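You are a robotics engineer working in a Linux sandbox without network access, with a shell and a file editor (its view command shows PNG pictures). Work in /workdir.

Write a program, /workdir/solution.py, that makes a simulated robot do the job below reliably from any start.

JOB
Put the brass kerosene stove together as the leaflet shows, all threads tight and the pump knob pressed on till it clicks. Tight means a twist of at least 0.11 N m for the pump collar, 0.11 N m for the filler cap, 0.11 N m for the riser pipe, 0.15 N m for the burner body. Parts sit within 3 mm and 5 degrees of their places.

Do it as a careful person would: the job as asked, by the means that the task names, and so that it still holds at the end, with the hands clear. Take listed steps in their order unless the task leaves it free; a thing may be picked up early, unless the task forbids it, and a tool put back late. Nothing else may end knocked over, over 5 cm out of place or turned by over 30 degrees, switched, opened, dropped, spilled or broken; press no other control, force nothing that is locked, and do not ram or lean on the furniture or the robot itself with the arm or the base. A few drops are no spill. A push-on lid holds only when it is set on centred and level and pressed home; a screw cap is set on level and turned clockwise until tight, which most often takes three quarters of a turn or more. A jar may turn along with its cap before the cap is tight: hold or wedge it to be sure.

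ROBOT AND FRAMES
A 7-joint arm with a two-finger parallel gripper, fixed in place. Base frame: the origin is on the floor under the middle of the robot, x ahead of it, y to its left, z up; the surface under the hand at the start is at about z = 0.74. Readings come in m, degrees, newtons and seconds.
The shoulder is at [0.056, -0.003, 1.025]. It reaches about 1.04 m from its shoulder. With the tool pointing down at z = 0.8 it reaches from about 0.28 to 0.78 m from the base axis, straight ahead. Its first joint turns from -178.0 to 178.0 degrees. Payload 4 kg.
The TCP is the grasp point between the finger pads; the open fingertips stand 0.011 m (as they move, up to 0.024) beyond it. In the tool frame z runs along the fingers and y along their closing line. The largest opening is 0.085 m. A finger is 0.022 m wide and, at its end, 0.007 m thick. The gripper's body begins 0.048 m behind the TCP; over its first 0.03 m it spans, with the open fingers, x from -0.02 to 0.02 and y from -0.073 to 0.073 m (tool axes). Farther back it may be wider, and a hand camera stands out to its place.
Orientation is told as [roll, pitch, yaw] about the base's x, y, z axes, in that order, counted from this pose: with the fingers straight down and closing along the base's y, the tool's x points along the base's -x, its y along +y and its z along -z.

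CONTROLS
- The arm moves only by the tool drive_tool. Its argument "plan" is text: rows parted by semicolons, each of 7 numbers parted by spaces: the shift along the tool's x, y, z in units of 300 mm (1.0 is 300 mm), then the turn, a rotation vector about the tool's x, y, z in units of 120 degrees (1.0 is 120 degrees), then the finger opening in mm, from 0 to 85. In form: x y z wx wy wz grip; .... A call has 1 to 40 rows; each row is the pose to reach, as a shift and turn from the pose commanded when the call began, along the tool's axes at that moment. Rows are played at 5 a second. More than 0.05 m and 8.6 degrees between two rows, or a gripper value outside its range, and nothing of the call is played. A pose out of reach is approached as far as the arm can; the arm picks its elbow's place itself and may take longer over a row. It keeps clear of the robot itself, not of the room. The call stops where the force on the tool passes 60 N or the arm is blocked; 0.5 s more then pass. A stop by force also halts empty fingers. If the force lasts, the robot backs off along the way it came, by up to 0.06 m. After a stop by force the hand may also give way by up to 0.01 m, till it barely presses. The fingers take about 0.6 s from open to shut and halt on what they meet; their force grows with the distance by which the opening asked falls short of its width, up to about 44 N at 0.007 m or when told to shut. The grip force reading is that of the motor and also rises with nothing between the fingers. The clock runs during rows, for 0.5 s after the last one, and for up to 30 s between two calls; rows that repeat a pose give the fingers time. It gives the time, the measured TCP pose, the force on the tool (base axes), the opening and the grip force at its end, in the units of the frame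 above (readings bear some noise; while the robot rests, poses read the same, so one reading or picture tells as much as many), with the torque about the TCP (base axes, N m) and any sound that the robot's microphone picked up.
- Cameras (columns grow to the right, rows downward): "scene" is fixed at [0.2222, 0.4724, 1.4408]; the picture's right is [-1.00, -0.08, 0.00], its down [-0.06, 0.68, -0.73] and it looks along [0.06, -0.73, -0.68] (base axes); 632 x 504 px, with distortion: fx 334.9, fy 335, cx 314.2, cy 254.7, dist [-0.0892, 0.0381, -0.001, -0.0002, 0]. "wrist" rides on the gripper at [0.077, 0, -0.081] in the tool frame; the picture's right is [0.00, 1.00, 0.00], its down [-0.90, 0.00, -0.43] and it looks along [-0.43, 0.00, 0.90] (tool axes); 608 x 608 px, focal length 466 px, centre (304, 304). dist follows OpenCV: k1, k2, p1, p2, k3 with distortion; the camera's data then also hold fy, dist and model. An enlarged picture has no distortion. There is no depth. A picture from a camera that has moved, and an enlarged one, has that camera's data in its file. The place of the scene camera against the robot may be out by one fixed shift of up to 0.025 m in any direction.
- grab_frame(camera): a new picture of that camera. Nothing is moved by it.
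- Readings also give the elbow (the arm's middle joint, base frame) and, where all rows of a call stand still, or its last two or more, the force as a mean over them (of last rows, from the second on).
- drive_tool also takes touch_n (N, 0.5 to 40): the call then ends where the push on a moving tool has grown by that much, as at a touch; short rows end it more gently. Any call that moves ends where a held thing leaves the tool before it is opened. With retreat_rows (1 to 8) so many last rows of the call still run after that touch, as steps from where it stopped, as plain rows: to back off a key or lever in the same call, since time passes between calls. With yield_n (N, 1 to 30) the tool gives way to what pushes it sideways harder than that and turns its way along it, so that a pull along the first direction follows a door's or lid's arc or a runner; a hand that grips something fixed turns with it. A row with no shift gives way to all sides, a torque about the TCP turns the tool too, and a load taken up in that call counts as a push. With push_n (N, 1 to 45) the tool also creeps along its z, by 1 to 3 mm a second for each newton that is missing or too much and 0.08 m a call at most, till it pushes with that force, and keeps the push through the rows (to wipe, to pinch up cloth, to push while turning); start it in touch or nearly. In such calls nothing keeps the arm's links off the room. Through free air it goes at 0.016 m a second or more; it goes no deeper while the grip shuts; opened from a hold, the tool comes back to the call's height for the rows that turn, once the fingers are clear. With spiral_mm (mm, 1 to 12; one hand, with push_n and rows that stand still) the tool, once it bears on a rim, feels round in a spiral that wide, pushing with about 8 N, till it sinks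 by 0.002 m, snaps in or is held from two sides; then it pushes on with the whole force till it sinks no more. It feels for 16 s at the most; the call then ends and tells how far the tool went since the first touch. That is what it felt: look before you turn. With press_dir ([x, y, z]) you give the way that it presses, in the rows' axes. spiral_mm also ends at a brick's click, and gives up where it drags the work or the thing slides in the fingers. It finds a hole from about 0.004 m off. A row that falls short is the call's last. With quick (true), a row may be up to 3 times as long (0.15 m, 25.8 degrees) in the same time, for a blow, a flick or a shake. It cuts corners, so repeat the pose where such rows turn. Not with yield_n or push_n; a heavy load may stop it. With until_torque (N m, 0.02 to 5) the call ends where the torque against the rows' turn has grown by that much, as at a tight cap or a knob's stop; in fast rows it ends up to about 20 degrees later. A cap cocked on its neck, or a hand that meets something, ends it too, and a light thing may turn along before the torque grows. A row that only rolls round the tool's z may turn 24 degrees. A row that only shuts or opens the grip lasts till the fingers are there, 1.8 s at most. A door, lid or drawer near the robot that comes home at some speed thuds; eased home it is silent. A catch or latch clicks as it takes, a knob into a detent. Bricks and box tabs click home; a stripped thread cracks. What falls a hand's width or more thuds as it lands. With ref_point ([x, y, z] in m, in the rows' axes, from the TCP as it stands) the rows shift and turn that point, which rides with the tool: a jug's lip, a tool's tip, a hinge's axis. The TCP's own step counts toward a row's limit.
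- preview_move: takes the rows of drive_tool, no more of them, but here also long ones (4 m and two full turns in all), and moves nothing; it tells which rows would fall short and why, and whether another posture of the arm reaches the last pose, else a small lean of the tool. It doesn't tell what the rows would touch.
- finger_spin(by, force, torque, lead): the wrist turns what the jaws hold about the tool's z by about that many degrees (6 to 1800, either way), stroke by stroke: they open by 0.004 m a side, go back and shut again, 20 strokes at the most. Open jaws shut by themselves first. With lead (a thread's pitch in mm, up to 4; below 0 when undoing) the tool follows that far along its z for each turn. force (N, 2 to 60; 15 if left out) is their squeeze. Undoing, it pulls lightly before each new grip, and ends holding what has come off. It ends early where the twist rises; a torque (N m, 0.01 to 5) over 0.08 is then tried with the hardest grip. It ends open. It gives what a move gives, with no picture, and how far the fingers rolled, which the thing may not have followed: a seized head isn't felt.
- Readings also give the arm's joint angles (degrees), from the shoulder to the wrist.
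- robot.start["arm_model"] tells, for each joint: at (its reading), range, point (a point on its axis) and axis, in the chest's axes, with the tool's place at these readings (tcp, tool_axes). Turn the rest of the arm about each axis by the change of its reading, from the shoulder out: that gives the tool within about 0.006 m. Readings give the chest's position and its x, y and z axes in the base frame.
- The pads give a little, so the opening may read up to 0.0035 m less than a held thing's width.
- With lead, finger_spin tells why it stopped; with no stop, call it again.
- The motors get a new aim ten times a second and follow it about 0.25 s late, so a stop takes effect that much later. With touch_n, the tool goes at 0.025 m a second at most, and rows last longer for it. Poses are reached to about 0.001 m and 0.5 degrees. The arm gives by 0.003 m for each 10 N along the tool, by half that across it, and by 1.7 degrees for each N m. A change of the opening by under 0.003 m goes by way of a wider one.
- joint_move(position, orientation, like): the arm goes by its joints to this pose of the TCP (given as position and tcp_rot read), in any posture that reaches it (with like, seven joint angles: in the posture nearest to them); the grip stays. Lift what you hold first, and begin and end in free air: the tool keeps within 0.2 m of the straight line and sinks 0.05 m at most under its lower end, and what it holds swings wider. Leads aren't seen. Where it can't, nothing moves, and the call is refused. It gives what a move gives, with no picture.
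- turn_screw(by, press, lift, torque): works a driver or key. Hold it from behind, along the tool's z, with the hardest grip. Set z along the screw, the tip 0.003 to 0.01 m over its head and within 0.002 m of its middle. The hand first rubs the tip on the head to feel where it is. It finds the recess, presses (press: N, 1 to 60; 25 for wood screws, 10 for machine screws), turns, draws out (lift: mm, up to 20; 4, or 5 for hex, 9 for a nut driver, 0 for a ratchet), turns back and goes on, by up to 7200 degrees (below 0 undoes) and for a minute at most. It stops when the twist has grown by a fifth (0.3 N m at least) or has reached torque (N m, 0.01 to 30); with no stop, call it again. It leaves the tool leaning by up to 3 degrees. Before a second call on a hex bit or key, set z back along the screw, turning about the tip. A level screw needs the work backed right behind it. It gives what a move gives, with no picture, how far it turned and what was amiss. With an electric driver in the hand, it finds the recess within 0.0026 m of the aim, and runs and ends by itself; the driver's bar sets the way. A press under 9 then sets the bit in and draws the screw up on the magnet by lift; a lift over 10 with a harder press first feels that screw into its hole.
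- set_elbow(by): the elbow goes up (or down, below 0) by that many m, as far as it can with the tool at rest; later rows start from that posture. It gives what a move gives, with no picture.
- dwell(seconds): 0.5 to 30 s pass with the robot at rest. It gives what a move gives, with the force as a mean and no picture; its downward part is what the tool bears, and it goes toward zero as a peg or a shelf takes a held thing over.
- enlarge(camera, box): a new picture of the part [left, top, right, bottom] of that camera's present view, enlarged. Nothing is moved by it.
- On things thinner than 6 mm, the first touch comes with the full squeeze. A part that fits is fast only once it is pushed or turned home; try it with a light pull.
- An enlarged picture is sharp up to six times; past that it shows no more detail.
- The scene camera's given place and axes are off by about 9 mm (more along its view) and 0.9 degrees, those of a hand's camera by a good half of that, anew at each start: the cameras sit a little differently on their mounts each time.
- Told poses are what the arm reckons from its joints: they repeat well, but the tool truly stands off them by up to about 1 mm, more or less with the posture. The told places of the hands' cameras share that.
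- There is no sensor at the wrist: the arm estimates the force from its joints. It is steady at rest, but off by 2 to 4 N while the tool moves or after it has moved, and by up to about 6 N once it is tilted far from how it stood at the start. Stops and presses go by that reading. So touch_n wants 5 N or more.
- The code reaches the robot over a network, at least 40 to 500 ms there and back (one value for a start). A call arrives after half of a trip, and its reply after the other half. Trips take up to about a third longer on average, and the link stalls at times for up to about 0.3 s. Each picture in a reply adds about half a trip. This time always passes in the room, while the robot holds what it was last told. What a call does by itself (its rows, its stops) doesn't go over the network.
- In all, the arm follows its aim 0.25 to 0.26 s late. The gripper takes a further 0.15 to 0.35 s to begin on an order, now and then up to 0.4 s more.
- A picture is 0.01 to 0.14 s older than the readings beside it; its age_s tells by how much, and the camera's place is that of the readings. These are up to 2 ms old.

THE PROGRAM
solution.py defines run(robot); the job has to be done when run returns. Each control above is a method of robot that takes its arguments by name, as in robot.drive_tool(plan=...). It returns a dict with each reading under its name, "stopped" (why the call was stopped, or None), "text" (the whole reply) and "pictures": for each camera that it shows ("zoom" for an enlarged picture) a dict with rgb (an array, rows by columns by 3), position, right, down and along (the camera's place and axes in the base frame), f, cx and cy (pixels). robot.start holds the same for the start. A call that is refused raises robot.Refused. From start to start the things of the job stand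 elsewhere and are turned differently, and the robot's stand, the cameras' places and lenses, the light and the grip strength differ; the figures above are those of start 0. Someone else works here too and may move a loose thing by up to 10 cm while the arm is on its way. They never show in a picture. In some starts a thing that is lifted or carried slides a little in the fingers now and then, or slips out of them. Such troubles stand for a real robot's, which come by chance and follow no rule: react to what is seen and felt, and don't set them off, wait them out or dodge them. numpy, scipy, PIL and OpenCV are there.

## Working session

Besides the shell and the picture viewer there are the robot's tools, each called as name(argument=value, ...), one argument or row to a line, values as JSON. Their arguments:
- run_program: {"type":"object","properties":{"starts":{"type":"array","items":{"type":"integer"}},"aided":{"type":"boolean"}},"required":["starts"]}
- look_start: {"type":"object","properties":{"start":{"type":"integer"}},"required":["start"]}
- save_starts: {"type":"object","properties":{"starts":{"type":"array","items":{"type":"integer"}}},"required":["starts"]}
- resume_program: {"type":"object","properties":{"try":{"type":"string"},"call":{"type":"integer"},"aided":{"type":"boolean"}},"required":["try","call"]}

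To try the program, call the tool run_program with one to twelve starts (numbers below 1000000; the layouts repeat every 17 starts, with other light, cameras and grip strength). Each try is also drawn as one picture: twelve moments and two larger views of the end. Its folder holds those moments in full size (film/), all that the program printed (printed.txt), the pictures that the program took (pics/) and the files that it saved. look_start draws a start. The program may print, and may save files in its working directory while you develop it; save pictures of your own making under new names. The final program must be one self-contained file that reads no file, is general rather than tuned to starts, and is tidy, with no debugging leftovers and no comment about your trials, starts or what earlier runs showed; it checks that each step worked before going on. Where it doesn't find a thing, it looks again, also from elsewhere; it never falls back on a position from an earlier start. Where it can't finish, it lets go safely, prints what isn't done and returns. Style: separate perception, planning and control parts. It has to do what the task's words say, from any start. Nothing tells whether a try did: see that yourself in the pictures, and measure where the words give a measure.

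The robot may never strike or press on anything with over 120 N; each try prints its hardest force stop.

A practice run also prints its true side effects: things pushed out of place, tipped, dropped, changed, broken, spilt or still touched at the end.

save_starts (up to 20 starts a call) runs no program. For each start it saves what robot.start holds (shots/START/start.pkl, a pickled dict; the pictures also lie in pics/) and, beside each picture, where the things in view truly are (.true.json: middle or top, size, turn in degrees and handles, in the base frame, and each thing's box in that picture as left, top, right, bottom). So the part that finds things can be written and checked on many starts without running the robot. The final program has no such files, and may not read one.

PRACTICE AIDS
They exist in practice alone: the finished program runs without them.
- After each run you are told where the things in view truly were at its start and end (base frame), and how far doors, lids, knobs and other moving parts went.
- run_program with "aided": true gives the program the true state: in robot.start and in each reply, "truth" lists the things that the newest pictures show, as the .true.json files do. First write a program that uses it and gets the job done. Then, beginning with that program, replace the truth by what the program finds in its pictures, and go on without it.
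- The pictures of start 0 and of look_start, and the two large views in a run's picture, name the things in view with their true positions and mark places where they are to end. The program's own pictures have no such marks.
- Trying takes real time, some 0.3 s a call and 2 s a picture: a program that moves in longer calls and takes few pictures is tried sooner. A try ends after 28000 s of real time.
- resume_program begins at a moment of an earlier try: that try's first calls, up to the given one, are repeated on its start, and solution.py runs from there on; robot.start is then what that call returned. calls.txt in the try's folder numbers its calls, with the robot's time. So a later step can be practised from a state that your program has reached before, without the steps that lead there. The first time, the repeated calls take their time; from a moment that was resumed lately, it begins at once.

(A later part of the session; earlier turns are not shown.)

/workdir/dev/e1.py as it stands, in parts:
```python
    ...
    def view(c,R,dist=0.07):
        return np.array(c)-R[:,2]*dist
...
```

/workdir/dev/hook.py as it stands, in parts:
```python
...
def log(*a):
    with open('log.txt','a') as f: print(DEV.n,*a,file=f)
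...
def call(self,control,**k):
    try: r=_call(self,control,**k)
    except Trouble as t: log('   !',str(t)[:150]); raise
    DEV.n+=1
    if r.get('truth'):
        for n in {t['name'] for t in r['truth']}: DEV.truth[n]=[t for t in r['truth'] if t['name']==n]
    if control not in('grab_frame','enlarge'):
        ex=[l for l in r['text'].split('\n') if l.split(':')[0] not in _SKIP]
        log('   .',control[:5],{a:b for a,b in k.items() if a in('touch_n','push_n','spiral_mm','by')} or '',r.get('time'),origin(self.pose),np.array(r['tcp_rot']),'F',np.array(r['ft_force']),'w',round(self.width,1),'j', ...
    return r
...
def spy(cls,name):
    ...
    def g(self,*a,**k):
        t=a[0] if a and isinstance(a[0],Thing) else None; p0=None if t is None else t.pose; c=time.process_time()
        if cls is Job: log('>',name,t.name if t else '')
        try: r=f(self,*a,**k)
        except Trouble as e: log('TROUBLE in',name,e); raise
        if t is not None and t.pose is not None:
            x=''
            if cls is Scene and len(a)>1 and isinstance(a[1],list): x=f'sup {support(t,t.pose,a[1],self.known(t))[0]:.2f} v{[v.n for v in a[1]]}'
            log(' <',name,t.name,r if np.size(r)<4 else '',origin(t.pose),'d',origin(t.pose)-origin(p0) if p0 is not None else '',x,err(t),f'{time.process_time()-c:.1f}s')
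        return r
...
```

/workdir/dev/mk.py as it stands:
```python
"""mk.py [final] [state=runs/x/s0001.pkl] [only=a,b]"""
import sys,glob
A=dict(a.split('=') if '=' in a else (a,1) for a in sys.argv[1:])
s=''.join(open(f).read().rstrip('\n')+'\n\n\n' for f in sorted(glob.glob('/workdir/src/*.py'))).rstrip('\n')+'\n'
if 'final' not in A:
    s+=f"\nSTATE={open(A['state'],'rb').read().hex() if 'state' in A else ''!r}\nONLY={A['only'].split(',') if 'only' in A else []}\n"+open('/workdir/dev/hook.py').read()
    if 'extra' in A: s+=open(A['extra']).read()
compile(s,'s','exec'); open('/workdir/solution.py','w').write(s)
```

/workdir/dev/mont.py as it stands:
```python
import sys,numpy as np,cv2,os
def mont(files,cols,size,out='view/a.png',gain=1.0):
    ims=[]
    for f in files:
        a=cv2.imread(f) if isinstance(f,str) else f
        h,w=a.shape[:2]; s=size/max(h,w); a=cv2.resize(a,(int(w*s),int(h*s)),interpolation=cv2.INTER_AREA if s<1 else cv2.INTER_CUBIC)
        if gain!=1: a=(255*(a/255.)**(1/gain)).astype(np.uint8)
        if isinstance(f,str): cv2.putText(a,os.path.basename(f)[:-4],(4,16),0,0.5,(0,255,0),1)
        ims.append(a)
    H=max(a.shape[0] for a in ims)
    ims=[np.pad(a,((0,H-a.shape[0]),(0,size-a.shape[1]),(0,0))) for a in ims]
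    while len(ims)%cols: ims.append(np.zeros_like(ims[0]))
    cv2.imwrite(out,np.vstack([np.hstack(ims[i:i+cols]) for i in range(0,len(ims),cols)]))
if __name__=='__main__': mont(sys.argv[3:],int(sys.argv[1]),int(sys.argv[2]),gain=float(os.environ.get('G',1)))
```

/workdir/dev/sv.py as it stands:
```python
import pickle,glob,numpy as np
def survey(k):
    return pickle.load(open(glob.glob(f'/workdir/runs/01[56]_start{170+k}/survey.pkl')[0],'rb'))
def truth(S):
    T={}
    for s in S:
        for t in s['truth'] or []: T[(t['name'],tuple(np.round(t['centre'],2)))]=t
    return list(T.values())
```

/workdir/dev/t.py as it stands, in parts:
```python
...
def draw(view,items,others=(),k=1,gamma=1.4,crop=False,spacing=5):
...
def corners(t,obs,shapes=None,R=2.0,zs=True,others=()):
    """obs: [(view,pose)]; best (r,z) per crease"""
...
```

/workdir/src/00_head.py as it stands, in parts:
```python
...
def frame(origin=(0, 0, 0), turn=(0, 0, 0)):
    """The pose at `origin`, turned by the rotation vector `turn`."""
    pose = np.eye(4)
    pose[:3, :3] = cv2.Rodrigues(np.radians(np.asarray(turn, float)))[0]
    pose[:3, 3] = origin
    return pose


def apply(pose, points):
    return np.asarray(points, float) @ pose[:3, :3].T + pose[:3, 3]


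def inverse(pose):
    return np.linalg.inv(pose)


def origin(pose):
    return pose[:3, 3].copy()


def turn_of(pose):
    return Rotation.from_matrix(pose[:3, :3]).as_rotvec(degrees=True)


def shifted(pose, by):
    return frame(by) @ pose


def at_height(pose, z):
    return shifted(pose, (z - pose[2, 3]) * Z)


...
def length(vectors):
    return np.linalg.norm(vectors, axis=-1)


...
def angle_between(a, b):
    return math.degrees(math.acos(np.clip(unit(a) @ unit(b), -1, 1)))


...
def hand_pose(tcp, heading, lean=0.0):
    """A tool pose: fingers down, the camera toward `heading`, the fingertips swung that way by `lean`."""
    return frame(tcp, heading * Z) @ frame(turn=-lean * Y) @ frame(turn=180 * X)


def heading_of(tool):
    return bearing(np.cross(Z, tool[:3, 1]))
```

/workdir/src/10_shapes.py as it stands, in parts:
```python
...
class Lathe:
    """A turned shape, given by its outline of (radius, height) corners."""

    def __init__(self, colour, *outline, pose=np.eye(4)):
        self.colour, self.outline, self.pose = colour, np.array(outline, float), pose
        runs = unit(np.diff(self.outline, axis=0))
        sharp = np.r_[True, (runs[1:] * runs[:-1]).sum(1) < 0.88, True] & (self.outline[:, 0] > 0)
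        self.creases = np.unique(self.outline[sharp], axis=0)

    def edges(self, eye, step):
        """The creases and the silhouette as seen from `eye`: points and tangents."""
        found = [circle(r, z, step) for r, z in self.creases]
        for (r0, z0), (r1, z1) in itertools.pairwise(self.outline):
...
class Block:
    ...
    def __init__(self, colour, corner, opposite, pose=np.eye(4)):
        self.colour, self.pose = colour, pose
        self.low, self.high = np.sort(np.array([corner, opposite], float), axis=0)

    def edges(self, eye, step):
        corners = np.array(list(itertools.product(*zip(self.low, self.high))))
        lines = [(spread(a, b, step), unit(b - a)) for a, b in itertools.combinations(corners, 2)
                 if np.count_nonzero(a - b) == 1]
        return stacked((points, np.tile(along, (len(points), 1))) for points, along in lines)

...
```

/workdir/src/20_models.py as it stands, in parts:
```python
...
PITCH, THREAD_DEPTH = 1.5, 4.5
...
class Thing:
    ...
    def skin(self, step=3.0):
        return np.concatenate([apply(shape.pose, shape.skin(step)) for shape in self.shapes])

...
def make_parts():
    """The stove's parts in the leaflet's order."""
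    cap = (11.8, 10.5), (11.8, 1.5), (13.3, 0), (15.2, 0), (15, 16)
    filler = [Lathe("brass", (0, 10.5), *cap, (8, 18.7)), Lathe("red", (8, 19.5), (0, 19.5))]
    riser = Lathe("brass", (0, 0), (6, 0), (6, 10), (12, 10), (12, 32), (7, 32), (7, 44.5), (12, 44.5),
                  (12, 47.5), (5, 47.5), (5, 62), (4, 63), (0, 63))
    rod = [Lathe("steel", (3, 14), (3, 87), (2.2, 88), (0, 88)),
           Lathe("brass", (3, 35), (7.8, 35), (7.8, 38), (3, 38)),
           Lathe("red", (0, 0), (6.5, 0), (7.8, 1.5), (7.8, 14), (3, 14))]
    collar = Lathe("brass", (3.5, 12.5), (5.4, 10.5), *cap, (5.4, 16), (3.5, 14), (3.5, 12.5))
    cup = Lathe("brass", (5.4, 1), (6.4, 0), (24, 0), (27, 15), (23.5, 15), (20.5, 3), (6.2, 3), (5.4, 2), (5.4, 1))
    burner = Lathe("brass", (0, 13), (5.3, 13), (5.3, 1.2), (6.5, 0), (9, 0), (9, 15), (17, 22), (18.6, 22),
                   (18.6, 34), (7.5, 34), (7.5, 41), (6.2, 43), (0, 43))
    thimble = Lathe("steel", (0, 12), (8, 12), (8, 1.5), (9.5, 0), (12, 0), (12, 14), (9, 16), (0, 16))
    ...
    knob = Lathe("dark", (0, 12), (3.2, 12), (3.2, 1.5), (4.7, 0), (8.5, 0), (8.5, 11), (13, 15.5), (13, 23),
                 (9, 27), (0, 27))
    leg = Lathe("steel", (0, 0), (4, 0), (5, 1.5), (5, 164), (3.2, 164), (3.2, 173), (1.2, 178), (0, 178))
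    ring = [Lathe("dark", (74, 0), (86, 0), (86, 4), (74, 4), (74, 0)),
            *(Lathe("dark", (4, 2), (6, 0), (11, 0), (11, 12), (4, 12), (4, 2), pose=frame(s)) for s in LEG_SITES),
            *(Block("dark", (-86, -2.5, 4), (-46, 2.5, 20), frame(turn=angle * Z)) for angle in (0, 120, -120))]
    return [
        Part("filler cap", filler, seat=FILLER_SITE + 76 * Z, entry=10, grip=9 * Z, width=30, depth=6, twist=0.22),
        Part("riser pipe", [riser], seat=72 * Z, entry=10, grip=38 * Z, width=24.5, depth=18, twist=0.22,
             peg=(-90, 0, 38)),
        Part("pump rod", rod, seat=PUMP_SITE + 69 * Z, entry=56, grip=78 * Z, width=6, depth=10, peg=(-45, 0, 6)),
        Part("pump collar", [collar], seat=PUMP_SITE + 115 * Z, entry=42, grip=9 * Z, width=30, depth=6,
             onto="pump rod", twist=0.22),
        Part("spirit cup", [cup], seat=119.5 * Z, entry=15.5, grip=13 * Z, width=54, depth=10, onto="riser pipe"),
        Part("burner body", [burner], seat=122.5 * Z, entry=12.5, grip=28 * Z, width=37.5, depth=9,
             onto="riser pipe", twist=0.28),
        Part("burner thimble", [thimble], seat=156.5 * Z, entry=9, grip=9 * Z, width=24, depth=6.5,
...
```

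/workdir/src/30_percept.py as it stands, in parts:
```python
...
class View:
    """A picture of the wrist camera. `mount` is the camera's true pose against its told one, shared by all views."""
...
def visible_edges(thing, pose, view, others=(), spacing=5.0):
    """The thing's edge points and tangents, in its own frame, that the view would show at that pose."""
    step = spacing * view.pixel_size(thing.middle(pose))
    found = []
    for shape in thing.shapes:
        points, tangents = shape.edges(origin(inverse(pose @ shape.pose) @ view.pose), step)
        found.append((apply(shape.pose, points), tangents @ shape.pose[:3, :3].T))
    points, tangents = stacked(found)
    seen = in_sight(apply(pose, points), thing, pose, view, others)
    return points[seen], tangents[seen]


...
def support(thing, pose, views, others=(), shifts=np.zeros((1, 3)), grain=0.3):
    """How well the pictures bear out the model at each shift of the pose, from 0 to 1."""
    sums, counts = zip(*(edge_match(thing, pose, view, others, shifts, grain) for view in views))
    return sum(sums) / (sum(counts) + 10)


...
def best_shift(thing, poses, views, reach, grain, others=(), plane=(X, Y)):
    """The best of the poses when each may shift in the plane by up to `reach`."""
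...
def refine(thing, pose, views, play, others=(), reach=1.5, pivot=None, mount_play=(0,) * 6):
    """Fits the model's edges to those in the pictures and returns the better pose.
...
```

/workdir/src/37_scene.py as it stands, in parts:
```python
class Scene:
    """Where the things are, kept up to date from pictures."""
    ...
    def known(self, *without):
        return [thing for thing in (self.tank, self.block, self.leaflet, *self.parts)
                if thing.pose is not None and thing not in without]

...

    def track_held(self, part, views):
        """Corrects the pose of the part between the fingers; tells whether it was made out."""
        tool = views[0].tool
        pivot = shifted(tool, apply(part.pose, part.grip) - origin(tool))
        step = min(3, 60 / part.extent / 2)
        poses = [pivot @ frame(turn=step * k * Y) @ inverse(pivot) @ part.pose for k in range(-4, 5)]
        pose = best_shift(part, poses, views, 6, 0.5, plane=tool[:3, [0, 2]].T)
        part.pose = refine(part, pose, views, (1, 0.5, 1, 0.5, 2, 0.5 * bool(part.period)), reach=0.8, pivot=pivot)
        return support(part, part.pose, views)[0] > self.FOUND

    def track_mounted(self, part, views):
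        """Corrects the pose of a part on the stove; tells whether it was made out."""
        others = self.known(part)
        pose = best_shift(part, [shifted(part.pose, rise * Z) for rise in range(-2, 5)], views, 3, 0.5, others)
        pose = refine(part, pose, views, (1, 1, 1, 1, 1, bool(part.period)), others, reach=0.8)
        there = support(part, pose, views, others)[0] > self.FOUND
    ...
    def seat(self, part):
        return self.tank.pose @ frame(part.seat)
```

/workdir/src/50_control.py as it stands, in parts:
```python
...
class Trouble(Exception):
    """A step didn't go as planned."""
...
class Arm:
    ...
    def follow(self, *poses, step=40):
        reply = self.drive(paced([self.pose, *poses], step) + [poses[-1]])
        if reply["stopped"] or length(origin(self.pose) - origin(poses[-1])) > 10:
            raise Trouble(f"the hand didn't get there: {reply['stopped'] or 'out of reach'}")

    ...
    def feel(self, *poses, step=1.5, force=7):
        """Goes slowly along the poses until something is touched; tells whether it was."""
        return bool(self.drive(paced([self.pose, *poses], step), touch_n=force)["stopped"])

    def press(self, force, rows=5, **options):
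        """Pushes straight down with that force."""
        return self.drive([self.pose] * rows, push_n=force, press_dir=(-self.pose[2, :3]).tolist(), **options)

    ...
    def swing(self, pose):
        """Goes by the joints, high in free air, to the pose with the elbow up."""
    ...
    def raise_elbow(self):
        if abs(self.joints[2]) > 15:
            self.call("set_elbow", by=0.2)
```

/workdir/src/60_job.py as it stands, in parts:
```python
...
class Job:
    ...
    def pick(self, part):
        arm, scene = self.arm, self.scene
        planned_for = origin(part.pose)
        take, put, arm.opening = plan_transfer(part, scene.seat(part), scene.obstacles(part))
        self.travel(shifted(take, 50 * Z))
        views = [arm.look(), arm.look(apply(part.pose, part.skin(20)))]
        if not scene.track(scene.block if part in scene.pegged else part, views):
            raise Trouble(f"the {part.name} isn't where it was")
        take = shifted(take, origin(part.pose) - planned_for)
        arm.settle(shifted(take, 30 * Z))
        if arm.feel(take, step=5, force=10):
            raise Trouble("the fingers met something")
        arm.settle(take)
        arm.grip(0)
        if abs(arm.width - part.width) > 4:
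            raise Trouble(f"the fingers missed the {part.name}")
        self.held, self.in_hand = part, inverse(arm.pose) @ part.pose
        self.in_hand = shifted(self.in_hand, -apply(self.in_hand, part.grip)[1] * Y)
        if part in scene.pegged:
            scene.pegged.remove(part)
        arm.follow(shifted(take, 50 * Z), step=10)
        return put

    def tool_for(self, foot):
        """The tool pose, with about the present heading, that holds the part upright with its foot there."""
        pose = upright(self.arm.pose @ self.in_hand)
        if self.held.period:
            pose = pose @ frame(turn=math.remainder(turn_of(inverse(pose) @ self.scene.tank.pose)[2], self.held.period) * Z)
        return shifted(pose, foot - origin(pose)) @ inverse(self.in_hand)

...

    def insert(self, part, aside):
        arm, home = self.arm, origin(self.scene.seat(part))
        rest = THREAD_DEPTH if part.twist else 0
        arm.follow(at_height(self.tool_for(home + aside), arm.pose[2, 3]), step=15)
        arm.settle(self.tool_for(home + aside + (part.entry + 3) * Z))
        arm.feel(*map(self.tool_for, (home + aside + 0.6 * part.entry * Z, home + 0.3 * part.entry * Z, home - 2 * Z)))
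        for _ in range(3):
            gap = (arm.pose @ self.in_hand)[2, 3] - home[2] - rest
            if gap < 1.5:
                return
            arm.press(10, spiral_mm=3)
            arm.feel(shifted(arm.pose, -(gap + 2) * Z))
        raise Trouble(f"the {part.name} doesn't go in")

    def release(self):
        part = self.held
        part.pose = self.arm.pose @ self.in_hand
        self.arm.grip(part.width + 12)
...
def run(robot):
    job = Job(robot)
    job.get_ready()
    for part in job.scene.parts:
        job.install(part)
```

```bash
cd /workdir && cat >> dev/t.py <<'EOF'
def rd(run): return glob.glob(f'/workdir/runs/{run}')[0] if 'start' in run else glob.glob('/workdir/runs/%03d_start%s'%(int(run.split('_')[0]),run.split('_')[1]))[0]
def load(run,n,mount=None):
    d=pickle.load(open(f'{rd(run)}/v{n:04d}.pkl','rb')); v=View.__new__(View)
    v.rgb=cv2.imdecode(d['rgb'],1); v.log=np.log(v.rgb.astype(np.float32)+8); v.cache={}; v.n=n
    for k in ('focal','centre','told','tool','opening','mount','truth','state'): setattr(v,k,d[k])
    if mount is not None: v.mount=mount
    return v
def scene_of(v):
    sc=Scene(); s=v.state
    for t,p in zip([sc.tank,sc.block,sc.leaflet,*sc.parts],s['poses']): t.pose=p
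    for t,p in zip(sc.parts,s['seats']): t.seat=p
    sc.pegged=[sc.parts[i] for i in s['pegged']]; sc.mounted=[sc.parts[i] for i in s['mounted']]
    return sc
def true_pose(v,t):
    k=t.skin(); c=apply(t.pose,(k.min(0)+k.max(0))/2*((1,1,1) if t.period else (0,0,1)))
    b=min(v.truth[{'tank':'stove tank'}.get(t.name,t.name)],key=lambda b:length(np.array(b['centre'])*1000-c))
    return shifted(t.pose,np.array(b['centre'])*1000-c)
def show(ims,cols=2,size=600):
    ims=[cv2.resize(i,(size,size),interpolation=cv2.INTER_AREA) for i in ims]; ims+=[ims[0]*0]*(-len(ims)%cols)
    cv2.imwrite('/workdir/view/a.png',np.vstack([np.hstack(ims[i:i+cols]) for i in range(0,len(ims),cols)]))
EOF
cat > /tmp/x.py <<'EOF'
exec(open('/workdir/dev/t.py').read())
I=[]
for r,n,i in (('17_6',64,0),('17_0',85,1)):
    v=load(r,n); sc=scene_of(v); p=sc.parts[i]; print(v.truth[p.name])
    I.append(draw(v,[(p,p.pose),(sc.tank,sc.tank.pose)],sc.known()))
    print(origin(inverse(v.tool)@load(r,n-1).told),origin(inverse(v.tool)@v.told))
show(I)
EOF
python3 /tmp/x.py
```

```text
[{'name': 'filler cap', 'centre': [0.267, 0.34, 0.87], 'size': [0.031, 0.03, 0.02], 'yaw': -119.0, 'tilt': 1, 'foot_top_z': [0.86, 0.88]}]
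[ 77.33   1.24 -81.66] [ 77.39   1.33 -81.66]
[{'name': 'riser pipe', 'centre': [0.303, -0.071, 0.889], 'size': [0.026, 0.024, 0.063], 'yaw': -134.0, 'tilt': 1, 'foot_top_z': [0.858, 0.921]}]
[ 75.67  -0.63 -81.77] [ 75.67  -0.63 -81.77]
```

View /workdir/view/a.png

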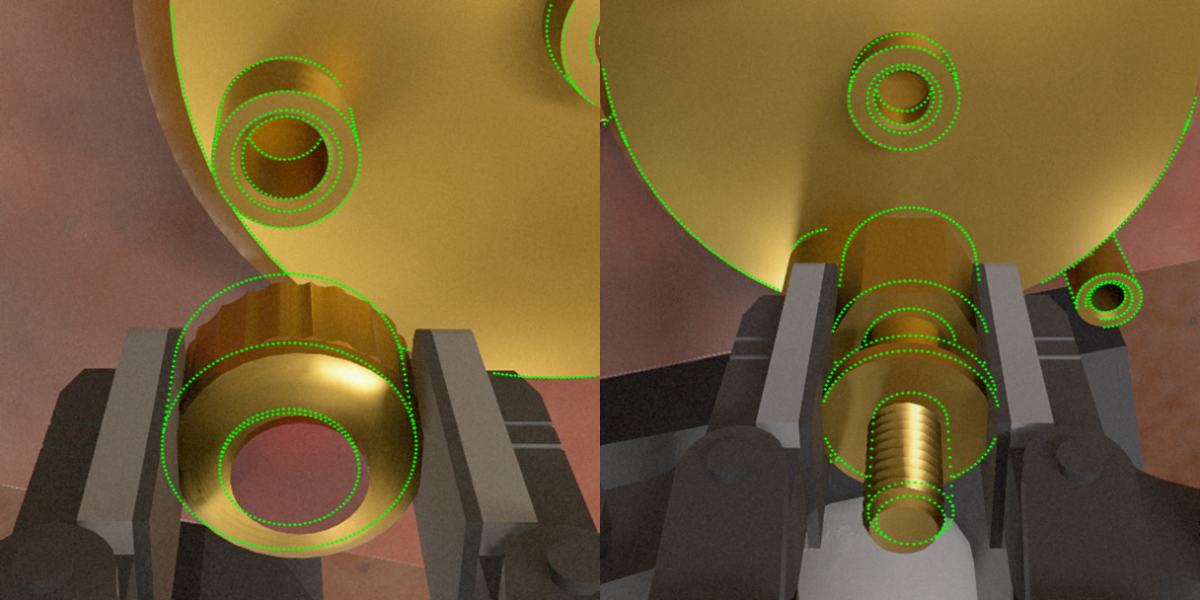

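```bash
cd /workdir && cat > /tmp/x.py <<'EOF'
exec(open('/workdir/dev/t.py').read())
for r in ('17_6','17_0'):
    N=sorted(int(os.path.basename(f)[1:5]) for f in glob.glob(rd(r)+'/v*.pkl')); last=load(r,N[17]); sc=scene_of(last); t=sc.tank; print(origin(last.mount),turn_of(last.mount))
    V=[load(r,n,last.mount) for n in N[11:17]]
    for v in V:
        p=refine(t,t.pose,[v],(3,3,3,0,0,1),reach=2); q=refine(t,p,[v],(3,3,3,1,1,1),reach=1)
        print(v.n,round(heading_of(v.tool)),origin(v.tool),round(angle_between(v.tool[:3,2],-Z),1),origin(p)-origin(t.pose),turn_of(q@inverse(t.pose)),support(t,t.pose,[v]),support(t,p,[v]))
EOF
python3 /tmp/x.py
cat > dev/x1.py <<'EOF'
def run(robot):
    job=Job(robot); a=job.arm
    a.follow(at_height(a.pose,1150)); P=hand_pose((450,-200,950),-10); a.swing(at_height(P,1100)); a.follow(P)
    def rel(*r,n=2):
        p=a.pose; a.call('drive_tool',plan=';'.join([' '.join(map(str,[*np.array(r[:3])/300,*np.array(r[3:])/120,85]))]*n)); d=inverse(P)@a.pose
        print(r,np.round(origin(d),1),np.round(turn_of(d),1),a.joints)
    for r in [(0,)*6]*2+[(.3,0,0,0,0,0)]*4+[(-.3,0,0,0,0,0)]*4+[(0,.3,0,0,0,0)]*3+[(0,-.3,0,0,0,0)]*3+[(0,0,0,.3,0,0)]*3+[(0,0,0,-.3,0,0)]*3+[(0,0,-20,0,0,0),(0,0,20,0,0,0),(20,0,0,0,0,0),(-20,0,0,0,0,0),(0,20,0,0,0,0),(0,-20,0,0,0,0)]: rel(*r)
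EOF
python3 dev/mk.py extra=dev/x1.py
```

```text
[-3.64  3.81 -1.76] [ 0.92  0.58 -0.48]
29 -68 [ 360.   275.3 1036.7] 0.1 [ 0.17 -0.32 -0.01] [-0.   -0.02 -0.  ] [0.71] [0.72]
33 51 [ 379.1  402.  1036. ] 0.1 [0.17 0.18 0.18] [-0.2   0.11 -0.02] [0.72] [0.72]
37 171 [ 259.9  354.9 1037.1] 0.2 [ 0.49 -0.17  0.43] [-0.11 -0.33  0.03] [0.71] [0.73]
41 172 [307.5 347.9 937.4] 0.1 [-0.16  0.17 -0.12] [-0.12 -0.08  0.02] [0.75] [0.75]
44 52 [349.  364.9 937.2] 0.3 [-0.12 -0.12  0.16] [-0.27  0.05  0.02] [0.73] [0.74]
47 -69 [343.  319.8 937.7] 0.4 [ 0.07  0.06 -0.1 ] [-0.   -0.01 -0.02] [0.69] [0.69]
[-0.11 -1.44  0.24] [ 0.21 -0.2  -0.  ]
25 -137 [ 265.5 -125.  1036.6] 0.1 [-0.13 -0.13  0.2 ] [-0.08 -0.02 -0.01] [0.72] [0.72]
27 -16 [ 388.4  -95.  1035.8] 0.3 [0.1  0.2  0.09] [0.04 0.15 0.02] [0.73] [0.73]
29 104 [ 299.1   -3.4 1036.9] 0.1 [0.21 0.26 0.19] [-0.02  0.01 -0.09] [0.75] [0.77]
31 104 [310.3 -49.  937.6] 0.1 [-0.03  0.03  0.09] [ 0.04 -0.03 -0.01] [0.74] [0.74]
34 -16 [342.7 -82.5 937.3] 0.4 [-0.07 -0.04 -0.04] [0.07 0.2  0.02] [0.75] [0.75]
38 -136 [298.5 -92.1 937.6] 0.1 [ 0.04 -0.04  0.03] [-0.05  0.01  0.01] [0.68] [0.69]
```

run_program(
  starts=[0],
  aided=true,
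)

```text
start 0: the program ran to its end; ended at 39 s after 31 calls; force stops 0; side effects: none; picture: runs/018_start0/film.png
truly, at the start (base frame, m): stove tank middle [0.318, -0.063, 0.803], turned 176.0 degrees; pump rod middle [0.429, 0.131, 0.79], turned -89.0 degrees; spirit cup middle [0.375, -0.29, 0.747], turned 86.0 degrees; burner thimble middle [0.28, -0.415, 0.748], turned -143.0 degrees; flame cap middle [0.527, 0.177, 0.752], turned 168.0 degrees; wind shield middle [0.285, 0.165, 0.765], turned -163.0 degrees; stove leg middle [0.428, 0.176, 0.835], turned -89.0 degrees; stove leg middle [0.427, 0.221, 0.835], turned -89.0 degrees; stove leg middle [0.426, 0.266, 0.835], turned -89.0 degrees; pan ring middle [0.611, -0.411, 0.75], turned 50.0 degrees; filler cap middle [0.306, -0.208, 0.75], turned 53.0 degrees; riser pipe middle [0.429, 0.086, 0.809], turned -89.0 degrees; pump collar middle [0.393, -0.212, 0.748], turned 27.0 degrees; burner body middle [0.547, -0.168, 0.761], turned -3.0 degrees; pump knob middle [0.421, -0.457, 0.753], turned 16.0 degrees; idli plate middle [0.32, -0.652, 0.754], turned -90.0 degrees
truly, at the end (base frame, m): stove tank middle [0.318, -0.063, 0.803], turned 176.0 degrees; pump rod middle [0.429, 0.131, 0.79], turned -89.0 degrees; spirit cup middle [0.375, -0.29, 0.747], turned 86.0 degrees; burner thimble middle [0.28, -0.415, 0.748], turned -143.0 degrees; flame cap middle [0.527, 0.177, 0.752], turned 168.0 degrees; wind shield middle [0.285, 0.165, 0.765], turned -163.0 degrees; stove leg middle [0.428, 0.176, 0.835], turned -89.0 degrees; stove leg middle [0.427, 0.221, 0.835], turned -89.0 degrees; stove leg middle [0.426, 0.266, 0.835], turned -89.0 degrees; pan ring middle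 [0.611, -0.411, 0.75], turned 50.0 degrees; filler cap middle [0.306, -0.208, 0.75], turned 53.0 degrees; riser pipe middle [0.429, 0.086, 0.809], turned -89.0 degrees; pump collar middle [0.393, -0.212, 0.748], turned 27.0 degrees; burner body middle [0.547, -0.168, 0.761], turned -3.0 degrees; pump knob middle [0.421, -0.457, 0.753], turned 16.0 degrees; leaflet middle [0.729, -0.013, 0.873], turned -92.0 degrees
0, 0, 0) [ 0.4 -1.2  0. ] [0.2 0.1 0.1] [-27.7  22.9  -0.6  96.2   0.   60.9  17.2]
(0.3, 0, 0, 0, 0, 0) [ 1.5 -1.5  0.1] [0.2 0.1 0.1] [-27.7  23.   -0.6  96.    0.   61.   17.1]
(0.3, 0, 0, 0, 0, 0) [ 1.5 -1.5  0. ] [0.2 0.1 0.1] [-27.7  23.   -0.6  96.    0.   61.   17.1]
(0.3, 0, 0, 0, 0, 0) [ 1.5 -1.4  0. ] [0.2 0.1 0.1] [-27.7  23.   -0.6  96.    0.   61.   17.1]
(-0.3, 0, 0, 0, 0, 0) [ 1.5 -1.5  0. ] [0.2 0.1 0.1] [-27.7  23.   -0.6  96.    0.   61.   17.1]
(-0.3, 0, 0, 0, 0, 0) [ 1.5 -1.4  0. ] [0.2 0.1 0.1] [-27.7  23.   -0.6  96.    0.   61.   17.1]
(-0.3, 0, 0, 0, 0, 0) [ 1.5 -1.5  0. ] [0.2 0.1 0.1] [-27.7  23.   -0.6  96.    0.   61.   17.1]
(-0.3, 0, 0, 0, 0, 0) [ 0.6 -0.8  0.1] [0.2 0.1 0.1] [-27.7  22.9  -0.5  96.2   0.   60.9  17.2]
(0, 0.3, 0, 0, 0, 0) [ 0.6 -0.8  0.2] [0.2 0.1 0.1] [-27.7  22.9  -0.5  96.2   0.   60.9  17.2]
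(0, 0.3, 0, 0, 0, 0) [ 0.8 -0.   0.3] [0.2 0.1 0.1] [-27.8  23.   -0.5  96.1   0.   60.9  17.3]
(0, 0.3, 0, 0, 0, 0) [ 0.8 -0.1  0.3] [0.2 0.1 0.1] [-27.8  23.   -0.5  96.1   0.   60.9  17.3]
(0, -0.3, 0, 0, 0, 0) [ 0.8 -0.   0.2] [0.2 0.1 0.1] [-27.8  23.   -0.5  96.1   0.   60.9  17.3]
(0, -0.3, 0, 0, 0, 0) [ 0.3 -1.2  0.1] [0.2 0.1 0.1] [-27.7  22.9  -0.5  96.2   0.   60.9  17.2]
(0, -0.3, 0, 0, 0, 0) [ 0.3 -1.1  0. ] [0.2 0.1 0.1] [-27.7  22.9  -0.5  96.2   0.   60.9  17.2]
(0, 0, 0, 0.3, 0, 0) [ 0.3 -1.1  0.1] [0.2 0.1 0.1] [-27.7  22.9  -0.5  96.2   0.   60.9  17.2]
(0, 0, 0, 0.3, 0, 0) [ 0.3 -1.   0.1] [ 0.7 -0.1  0.1] [-28.1  23.1  -0.7  95.9  -0.5  61.3  17.7]
(0, 0, 0, 0.3, 0, 0) [ 0.3 -0.9  0.1] [1.3 0.3 0.1] [-28.8  23.   -0.9  96.1  -1.2  61.   18.5]
(0, 0, 0, -0.3, 0, 0) [ 0.2 -1.   0. ] [0.8 0.4 0.1] [-28.4  22.8  -0.7  96.4  -0.7  60.7  18. ]
(0, 0, 0, -0.3, 0, 0) [ 0.2 -1.   0. ] [0.8 0.4 0.1] [-28.4  22.8  -0.7  96.4  -0.7  60.7  18. ]
(0, 0, 0, -0.3, 0, 0) [ 0.4 -1.1  0. ] [0.2 0.1 0.1] [-27.7  22.9  -0.5  96.2   0.   60.9  17.2]
(0, 0, -20, 0, 0, 0) [  0.2  -1.3 -19.7] [0.2 0.1 0.1] [-27.7  21.6  -0.5  94.2  -0.1  64.2  17.2]
(0, 0, 20, 0, 0, 0) [ 0.1 -1.2  0. ] [0.2 0.1 0.1] [-27.7  22.9  -0.4  96.2  -0.1  60.9  17.2]
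(20, 0, 0, 0, 0, 0) [20.6 -0.8  0.7] [ 0.2 -0.  -0. ] [-26.9  25.3  -0.4  92.4  -0.1  62.3  16.5]
(-20, 0, 0, 0, 0, 0) [ 0.7 -0.9 -0.4] [0.2 0.1 0.1] [-27.6  22.9  -0.4  96.2  -0.1  60.9  17.3]
(0, 20, 0, 0, 0, 0) [ 0.5 18.9 -0.1] [0.3 0.  0.1] [-29.8  23.7   0.1  95.   -0.3  61.4  19.9]
(0, -20, 0, 0, 0, 0) [ 0.1 -0.9 -0.2] [0.2 0.1 0.1] [-27.5  22.9  -0.3  96.2  -0.1  60.9  17.3]
```

```bash
cd /workdir && cat > dev/ed.py <<'EOF'
import re
def sub(f,a,b):
    f='/workdir/src/'+f+'.py'; s=open(f).read(); assert s.count(a)==1,(f,a,s.count(a)); open(f,'w').write(s.replace(a,b))
def fn(f,name,new):
    """replace a def (method or function) by new text"""
    f='/workdir/src/'+f+'.py'; s=open(f).read(); m=list(re.finditer(r'^( *)def '+name+r'\(.*\n(?:(?:\1 .*)?\n)*',s,re.M)); assert len(m)==1,(name,len(m)); m=m[0]
    gap='\n'*(len(m.group(0))-len(m.group(0).rstrip('\n')))
    open(f,'w').write(s[:m.start()]+(new.strip('\n')+gap if new else '')+s[m.end():])
EOF
python3 - <<'EOF'
exec(open('/workdir/dev/ed.py').read())
fn('50_control','settle','''
    def settle(self, pose, point=(0, 0, 0), step=15):
        """Goes straight to the pose, then takes out what that point of the tool's frame is off sideways."""
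        self.follow(pose, step=step)
        for _ in range(4):
            miss = (apply(pose, point) - apply(self.pose, point)) * (1, 1, 0)
            if length(miss) > 0.55:
                self.follow(shifted(self.pose, 0.7 * miss))
''')
sub('50_control','abs(self.joints[2]) > 15','abs(self.joints[2]) > 35')
sub('10_shapes','''    """A turned shape, given by its outline of (radius, height) corners."""

    def __init__(self, colour, *outline, pose=np.eye(4)):
        self.colour, self.outline, self.pose = colour, np.array(outline, float), pose''','''    """A turned shape, given by its outline of (radius, height) corners. A rough one has no edges to go by."""

    def __init__(self, colour, *outline, pose=np.eye(4), rough=False):
        self.colour, self.outline, self.pose, self.rough = colour, np.array(outline, float), pose, rough''')
sub('10_shapes','self.colour, self.pose = colour, pose\n','self.colour, self.pose, self.rough = colour, pose, False\n')
sub('30_percept','''        points, tangents = shape.edges(origin(inverse(pose @ shape.pose) @ view.pose), step)
        found.append((apply(shape.pose, points), tangents @ shape.pose[:3, :3].T))''','''        if not shape.rough:
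            points, tangents = shape.edges(origin(inverse(pose @ shape.pose) @ view.pose), step)
            found.append((apply(shape.pose, points), tangents @ shape.pose[:3, :3].T))''')
sub('20_models','''Lathe("brass", (0, 0), (6, 0), (6, 10), (12, 10), (12, 32), (7, 32), (7, 44.5), (12, 44.5),
                  (12, 47.5), (5, 47.5), (5, 62), (4, 63), (0, 63))''','''[Lathe("brass", (7, 32), (7, 44.5), (12, 44.5), (12, 47.5), (5, 47.5), (5, 62), (4, 63), (0, 63)),
             Lathe("brass", (6, 10), (12, 10), (12, 32), (7, 32), rough=True),
             Lathe("brass", (0, 0), (6, 0), (6, 10))]''')
sub('20_models','"riser pipe", [riser]','"riser pipe", riser')
fn('37_scene','track_held','''
    def track_held(self, part, views):
        """Corrects the pose of the part between the fingers; tells whether it was made out."""
        tool, long = views[0].tool, part.extent > 40
        pivot = shifted(tool, apply(part.pose, part.grip) - origin(tool))
        poses = [shifted(part.pose, slide * tool[:3, 2]) for slide in range(-2, 11, 2)]
        pose = best_shift(part, poses, views, 5, 0.4, plane=tool[:3, :2].T)
        if long:
            poses = [pivot @ frame(turn=(a, b, 0)) @ inverse(pivot) @ pose
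                     for a in np.arange(-1, 1.1, 0.5) for b in np.arange(-4, 4.1, 0.5)]
            pose = best_shift(part, poses, views, 0.8, 0.4, plane=tool[:3, :2].T)
        play = (1, 1, 1, long, long, bool(part.period))
        part.pose = refine(part, pose, views, play, reach=0.6, pivot=pivot)
        return support(part, part.pose, views)[0] > 0.3
''')
fn('60_job','insert','''
    def insert(self, part, aside):
        arm, home = self.arm, origin(self.scene.seat(part))
        rest = THREAD_DEPTH if part.twist else 0
        mouth = self.tool_for(home + aside + (part.entry + 3) * Z)
        arm.follow(at_height(mouth, arm.pose[2, 3]), step=15)
        arm.settle(mouth, origin(self.in_hand))
        ways = -0.4 * part.entry * Z, -0.7 * part.entry * Z - aside, -(part.entry + 2) * Z - aside
        arm.feel(*(shifted(arm.pose, way - 3 * Z) for way in ways))
        for _ in range(3):
            gap = (arm.pose @ self.in_hand)[2, 3] - home[2] - rest
            if gap < 1.5:
                return
            arm.press(10, spiral_mm=3)
            arm.feel(shifted(arm.pose, -(gap + 2) * Z))
        raise Trouble(f"the {part.name} doesn't go in")
''')
sub('60_job','''        arm.settle(shifted(take, 30 * Z))
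''','''        arm.follow(shifted(take, 30 * Z), step=15)
''')
EOF
sed -i "s/ex=\[l for l in r\['text'\]/ex=[l.replace('the force on the tool changed by as much as was asked','touch').split('; the commanded')[0] for l in r['text']/" dev/hook.py
sed -i "s/if t is not None and t.pose is not None:/if t is not None and t.pose is not None and cls is Scene:/" dev/hook.py
python3 dev/mk.py
```

```text
(no output)
```

run_program(
  starts=[0,6],
  aided=true,
)

```text
start 0: the program crashed; ended at 391 s after 105 calls; force stops 0; side effects: stove rod is still touched; picture: runs/019_start0/film.png
truly, at the start (base frame, m): stove tank middle [0.318, -0.063, 0.803], turned 176.0 degrees; pump rod middle [0.429, 0.131, 0.79], turned -89.0 degrees; spirit cup middle [0.375, -0.29, 0.747], turned 86.0 degrees; burner thimble middle [0.28, -0.415, 0.748], turned -143.0 degrees; flame cap middle [0.527, 0.177, 0.752], turned 168.0 degrees; wind shield middle [0.285, 0.165, 0.765], turned -163.0 degrees; stove leg middle [0.428, 0.176, 0.835], turned -89.0 degrees; stove leg middle [0.427, 0.221, 0.835], turned -89.0 degrees; stove leg middle [0.426, 0.266, 0.835], turned -89.0 degrees; pan ring middle [0.611, -0.411, 0.75], turned 50.0 degrees; filler cap middle [0.306, -0.208, 0.75], turned 53.0 degrees; riser pipe middle [0.429, 0.086, 0.809], turned -89.0 degrees; pump collar middle [0.393, -0.212, 0.748], turned 27.0 degrees; burner body middle [0.547, -0.168, 0.761], turned -3.0 degrees; pump knob middle [0.421, -0.457, 0.753], turned 16.0 degrees; idli plate middle [0.32, -0.652, 0.754], turned -90.0 degrees
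truly, at the end (base frame, m): stove tank middle [0.318, -0.063, 0.803], turned 177.0 degrees; pump rod middle [0.268, -0.044, 0.853], turned -156.0 degrees; spirit cup middle [0.375, -0.29, 0.747], turned 86.0 degrees; flame cap middle [0.527, 0.177, 0.752], turned 168.0 degrees; wind shield middle [0.285, 0.165, 0.765], turned -163.0 degrees; stove leg middle [0.428, 0.176, 0.835], turned -89.0 degrees; stove leg middle [0.427, 0.221, 0.835], turned -89.0 degrees; stove leg middle [0.426, 0.266, 0.835], turned -89.0 degrees; pan ring middle [0.611, -0.411, 0.75], turned 50.0 degrees; filler cap middle [0.369, -0.049, 0.826], turned 101.0 degrees; riser pipe middle [0.317, -0.075, 0.844], turned -132.0 degrees; pump collar middle [0.393, -0.212, 0.748], turned 27.0 degrees; burner body middle [0.547, -0.168, 0.761], turned -3.0 degrees; peg block middle [0.428, 0.176, 0.764], turned 91.0 degrees
Traceback (most recent call last):
  File "solution.py", line 1161, in run
    job.install(part)
    ~~~~~~~~~~~^^^^^^
  File "solution.py", line 1228, in install
    return _install(self,part,*a)
  File "solution.py", line 1147, in install
    self.insert(part, self.aim(part, put))
    ~~~~~~~~~~~^^^^^^^^^^^^^^^^^^^^^^^^^^^
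  File "solution.py", line 1211, in g
    try: r=f(self,*a,**k)
           ~^^^^^^^^^^^^^
  File "solution.py", line 1119, in insert
    raise Trouble(f"the {part.name} doesn't go in")
<run_path>.Trouble: the pump rod doesn't go in

start 6: the program crashed; ended at 728 s after 224 calls; force stops 0; side effects: stove shield is still touched; picture: runs/019_start6/film.png
truly, at the start (base frame, m): stove tank middle [0.324, 0.336, 0.803], turned -42.0 degrees; pump rod middle [0.186, 0.528, 0.79], turned -18.0 degrees; spirit cup middle [0.493, 0.389, 0.747], turned 142.0 degrees; burner thimble middle [0.433, 0.103, 0.748], turned 38.0 degrees; flame cap middle [0.073, 0.409, 0.752], turned -48.0 degrees; wind shield middle [0.355, 0.571, 0.765], turned -159.0 degrees; stove leg middle [0.144, 0.542, 0.835], turned -18.0 degrees; stove leg middle [0.101, 0.556, 0.835], turned -18.0 degrees; stove leg middle [0.058, 0.57, 0.835], turned -18.0 degrees; pan ring middle [0.759, 0.335, 0.75], turned -160.0 degrees; filler cap middle [0.474, 0.265, 0.75], turned -167.0 degrees; riser pipe middle [0.229, 0.513, 0.809], turned -18.0 degrees; pump collar middle [0.489, 0.095, 0.748], turned -50.0 degrees; burner body middle [0.602, 0.112, 0.761], turned -122.0 degrees; pump knob middle [0.365, 0.127, 0.753], turned 62.0 degrees; peg block middle [0.143, 0.542, 0.764], turned 162.0 degrees
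truly, at the end (base frame, m): stove tank middle [0.324, 0.336, 0.803], turned -42.0 degrees; pump rod middle [0.35, 0.289, 0.853], turned -96.0 degrees; spirit cup middle [0.332, 0.344, 0.867], turned 163.0 degrees; flame cap middle [0.332, 0.344, 0.908], turned -90.0 degrees; wind shield middle [0.315, 0.322, 0.937], turned -167.0 degrees; stove leg middle [0.144, 0.542, 0.835], turned -18.0 degrees; stove leg middle [0.101, 0.556, 0.835], turned -18.0 degrees; stove leg middle [0.058, 0.57, 0.835], turned -18.0 degrees; pan ring middle [0.759, 0.335, 0.75], turned -160.0 degrees; filler cap middle [0.275, 0.356, 0.826], turned -116.0 degrees; riser pipe middle [0.332, 0.344, 0.844], turned -70.0 degrees; pump collar middle [0.35, 0.289, 0.863], turned -11.0 degrees; burner body middle [0.332, 0.344, 0.885], turned -106.0 degrees; pump knob middle [0.365, 0.127, 0.753], turned 62.0 degrees; peg block middle [0.144, 0.542, 0.764], turned 162.0 degrees; leaflet middle [0.506, 0.68, 0.873], turned -45.0 degrees
Traceback (most recent call last):
  File "solution.py", line 1161, in run
    job.install(part)
    ~~~~~~~~~~~^^^^^^
  File "solution.py", line 1228, in install
    return _install(self,part,*a)
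  File "solution.py", line 1147, in install
    self.insert(part, self.aim(part, put))
                      ~~~~~~~~^^^^^^^^^^^
  File "solution.py", line 1211, in g
    try: r=f(self,*a,**k)
           ~^^^^^^^^^^^^^
  File "solution.py", line 1096, in aim
    raise Trouble(f"the {part.name} isn't seen between the fingers")
<run_path>.Trouble: the wind shield isn't seen between the fingers
```

```bash
cd /workdir && sed -n '/aim pump rod/,$p' runs/019_start0/log.txt | cut -c1-190; grep "< track" runs/019_start6/log.txt | sed 's/True \[[^]]*\]//; s/  */ /g' | cut -c1-150
cat >> dev/hook.py <<'EOF'
_run=run
def run(robot):
    try: _run(robot)
    except Exception as e: print(repr(e)[:150],[(f.name,f.lineno) for f in traceback.extract_tb(e.__traceback__) if f.name!='g'][-3:])
EOF
cat > dev/v.py <<'EOF'
exec(open('/workdir/dev/t.py').read())
I=[]; size=int(os.environ.get('S',500))
for a in sys.argv[1:]:
    r,n=a.rstrip('r').split(':'); v=load(r,int(n)); sc=scene_of(v)
    I.append(draw(v,[] if a[-1]=='r' else [(t,t.pose) for t in sc.known()],sc.known(),spacing=9))
show(I,min(len(I),int(os.environ.get('C',3))),size)
EOF
python3 dev/v.py 19_6:224 19_6:223r
```

```text
91 > aim pump rod
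92    . drive  329.9 [254.  -38.1 990.9] [ -0.1  -0.3 166.3] F [-0.6 -0.2 -0.1] w 6.1 j [-1. -1.] 
94  < track_held pump rod True [253.6 -37.1 900.8] d [-0.3  0.6  2.1] sup 0.54 v[94] err [-1.   0.2  1.8] tilt 1.2/0 0.3s
94  < track tank True [316.9 -73.6 740. ] d [0.1 0.4 0. ] sup 0.72 v[93, 94] err [-0.4 -0.1  1.5] tilt 0.0/0 0.2s
94 > insert pump rod
95    . drive  332.0 [270.  -40.8 991. ] [  0.8  -0.8 166.2] F [-0.4 -0.5 -0.4] w 6.1 j [-2. -3.] 
96    . drive  333.4 [269.6 -42.1 958.6] [  0.8  -0.7 166.2] F [-1.6 -1.3 -0.2] w 6.1 j [-2. -3.] 
97    . drive  334.4 [270.5 -41.1 958.5] [  0.8  -0.8 166.2] F [-1.  -0.3 -0.8] w 6.1 j [-2. -4.] 
98    . drive {'touch_n': 7} 339.0 [270.5 -41.1 929.3] [  0.8  -0.8 166.2] F [-1.3  0.1  0.1] w 6.1 j [-2. -4.] 
99    . drive {'touch_n': 7} 343.9 [270.7 -40.7 901.8] [  0.8  -0.8 166.2] F [-0.3  1.3 -0.5] w 6.1 j [-2. -4.] ['stopped in row 20: touch']
100    . drive {'push_n': 10, 'spiral_mm': 3} 352.4 [269.  -43.4 901.4] [ -0.3  -0.2 167. ] F [ 1.2  1.7 -0.7] w 6.1 j [-1. -0.] ['the tool went since the first touch: [-0.0014, -0.0026, -0.
101    . drive {'touch_n': 7} 353.7 [269.1 -43.3 901.4] [ -0.3  -0.1 166.9] F [ 0.7  1.3 -0.8] w 6.1 j [-2. -0.] ['stopped in row 4: touch']
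102    . drive {'push_n': 10, 'spiral_mm': 3} 370.7 [268.6 -43.6 900.6] [ -0.6  -0.3 167.6] F [1.  1.1 5.5] w 6.1 j [-1.  1.] ['the tool went since the first touch: [-0.0009, 0.0, -0.0008]']
103    . drive {'touch_n': 7} 372.1 [268.4 -43.7 900.7] [ -1.   -0.2 167.6] F [ 1.5 -0.3 -0.1] w 6.1 j [-1.  2.] ['stopped in row 3: touch']
104    . drive {'push_n': 10, 'spiral_mm': 3} 389.3 [268.2 -44.3 899.9] [ -0.4  -1.4 168.5] F [1.7 2.8 4.5] w 6.1 j [-1.  2.] ['the tool went since the first touch: [0.0, -0.0008, -0.0005]']
105    . drive {'touch_n': 7} 390.5 [267.5 -44.4 900. ] [ -0.6  -1.1 168.1] F [1.4 2.9 0.1] w 6.1 j [-1.  2.] ['stopped in row 3: touch']
105 TROUBLE in insert the pump rod doesn't go in
47 < track filler cap d [ 0.1 -0.2 0. ] sup 0.86 v[46, 47] err [ 0.8 0.2 -0.2] tilt 0.0/0 0.2s
55 < track_held filler cap d [ 0.7 -1.8 0.3] sup 0.83 v[55] err [1.4 0.1 0. ] tilt 0.8/1 0.1s
55 < track tank d [-0. -0.1 0. ] sup 0.63 v[54, 55] err [2.2 0.2 1.5] tilt 0.0/0 0.3s
64 < track_mounted filler cap d [-0.2 -0.5 0.5] sup 0.74 v[64] err [ 1.3 -0.5 0.3] tilt 0.4/0 0.2s
69 < track peg block d [0.3 0.4 0. ] sup 0.85 v[68, 69] err [ 1.9 -0.3 0. ] tilt 0.0/0 0.2s
79 < track_held riser pipe d [ 1.7 0.6 -0.1] sup 0.53 v[79] err [ 0.5 -0.7 -0.8] tilt 0.4/0 0.1s
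79 < track tank d [-0.5 0.2 0. ] sup 0.57 v[78, 79] err [1.7 0.4 1.5] tilt 0.0/0 0.3s
88 < track_mounted riser pipe d [-0.1 0.4 -0.8] sup 0.60 v[88] err [ 0.7 -0.5 -1.3] tilt 0.3/0 0.2s
92 < track peg block d [-0.2 0.3 0. ] sup 0.88 v[91, 92] err [0.8 0. 0. ] tilt 0.0/0 0.2s
100 < track_held pump rod d [ 0.3 -0.5 -1.8] sup 0.49 v[100] err [ 0.7 -2. -2. ] tilt 1.2/0 0.3s
100 < track tank d [ 0.5 -0.3 0. ] sup 0.74 v[99, 100] err [2.2 0.1 1.5] tilt 0.0/0 0.2s
108 < track_mounted pump rod d [-0. -0.9 2.2] sup 0.71 v[108] err [ 1.5 -1.3 0.7] tilt 0.7/1 0.2s
111 < track pump collar d [-0.1 -0.4 0. ] sup 0.84 v[110, 111] err [ 0.6 -0.6 0. ] tilt 0.0/0 0.2s
120 < track_held pump collar d [ 0.6 -1.6 0.3] sup 0.84 v[120] err [ 1.3 -0.4 0.6] tilt 0.1/0 0.1s
120 < track tank d [-0.2 -0. 0. ] sup 0.72 v[119, 120] err [2. 0.1 1.5] tilt 0.0/0 0.2s
120 < track_mounted pump rod d [-0.4 -0.7 -2. ] sup 0.62 v[120] err [ 0.9 -2. -1.3] tilt 0.7/1 0.1s
131 < track_mounted pump collar d [-0.4 0.1 0.2] sup 0.63 v[131] err [0.8 0. 0.2] tilt 0.1/0 0.2s
135 < track spirit cup d [-0.3 -0.3 0. ] sup 0.74 v[134, 135] err [ 1.2 -0.4 0.5] tilt 0.0/0 0.2s
143 < track_held spirit cup d [ 1.4 -0.7 -0. ] sup 0.48 v[143] err [ 1.3 -0.7 -0.2] tilt 0.5/1 0.2s
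143 < track tank d [-0.1 0.2 0. ] sup 0.73 v[142, 143] err [2. 0.4 1.5] tilt 0.0/0 0.3s
143 < track_mounted riser pipe d [ 0.1 -0.1 0.8] sup 0.50 v[143] err [ 1. 0.4 -0.5] tilt 0.2/0 0.1s
150 < track_mounted spirit cup d [-0.1 -0.2 -0.2] sup 0.65 v[150] err [ 1. -0.8 -0.6] tilt 0.1/0 0.2s
153 < track burner body d [-0.4 0.3 0. ] sup 0.66 v[152, 153] err [ 1.6 -0.1 0.5] tilt 0.0/0 0.2s
164 < track_held burner body d [ 0.6 -0.7 0.1] sup 0.59 v[164] err [1.2 0.2 0.5] tilt 0.6/1 0.2s
164 < track tank d [-0.2 -0.3 0. ] sup 0.75 v[163, 164] err [1.7 0. 1.5] tilt 0.0/0 0.3s
164 < track_mounted riser pipe d [0.4 0.5 1. ] sup 0.63 v[164] err [1.1 0.4 0.5] tilt 0.3/0 0.1s
173 < track_mounted burner body d [-0.3 -1.6 2.2] sup 0.56 v[173] err [ 0.4 -1.5 1.2] tilt 0.8/0 0.2s
177 < track burner thimble d [-0.3 -0.1 0. ] sup 0.74 v[176, 177] err [0.9 0.1 0. ] tilt 0.0/0 0.2s
185 < track_held burner thimble d [1.5 0.2 0.3] sup 0.70 v[185] err [ 1.5 0.1 -0. ] tilt 0.2/0 0.1s
185 < track tank d [ 0.3 -0.3 0. ] sup 0.78 v[184, 185] err [ 2. -0.3 1.5] tilt 0.0/0 0.3s
185 < track_mounted burner body d [-0.1 0.8 -0.9] sup 0.51 v[185] err [ 0.7 -0.8 0.3] tilt 1.2/0 0.1s
191 < track_mounted burner thimble d [-0.2 0.5 -2.7] sup 0.79 v[191] err [ 1.2 0.2 -2.2] tilt 0.3/0 0.2s
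195 < track flame cap d [ 0.8 -0.5 0. ] sup 0.82 v[194, 195] err [ 1. -0.2 -0.2] tilt 0.0/0 0.2s
203 < track_held flame cap d [ 1.4 -0.4 0.1] sup 0.78 v[203] err [ 1. -0.3 0.5] tilt 0.4/0 0.1s
203 < track tank d [-0.1 0. 0. ] sup 0.76 v[202, 203] err [ 2. -0.3 1.5] tilt 0.0/0 0.3s
203 < track_mounted burner thimble d [-0.1 -1.4 1. ] sup 0.75 v[203] err [ 1. -1.2 -1.2] tilt 0.3/0 0.1s
213 < track_mounted flame cap d [ 0.1 0.1 -0.5] sup 0.81 v[213] err [ 1.6 -0.6 -0.6] tilt 0.2/0 0.2s
216 < track wind shield d [-0.4 -0.1 0. ] sup 0.56 v[215, 216] err [ 1.7 -0.4 0. ] tilt 0.0/0 0.2s
224 < track_held wind shield False [315.5 323.3 907.6] d [ 2.2 3.2 -3.9] sup 0.13 v[224] err [ 0.5 1.3 -4.4] tilt 0.1/14 0.2s
```

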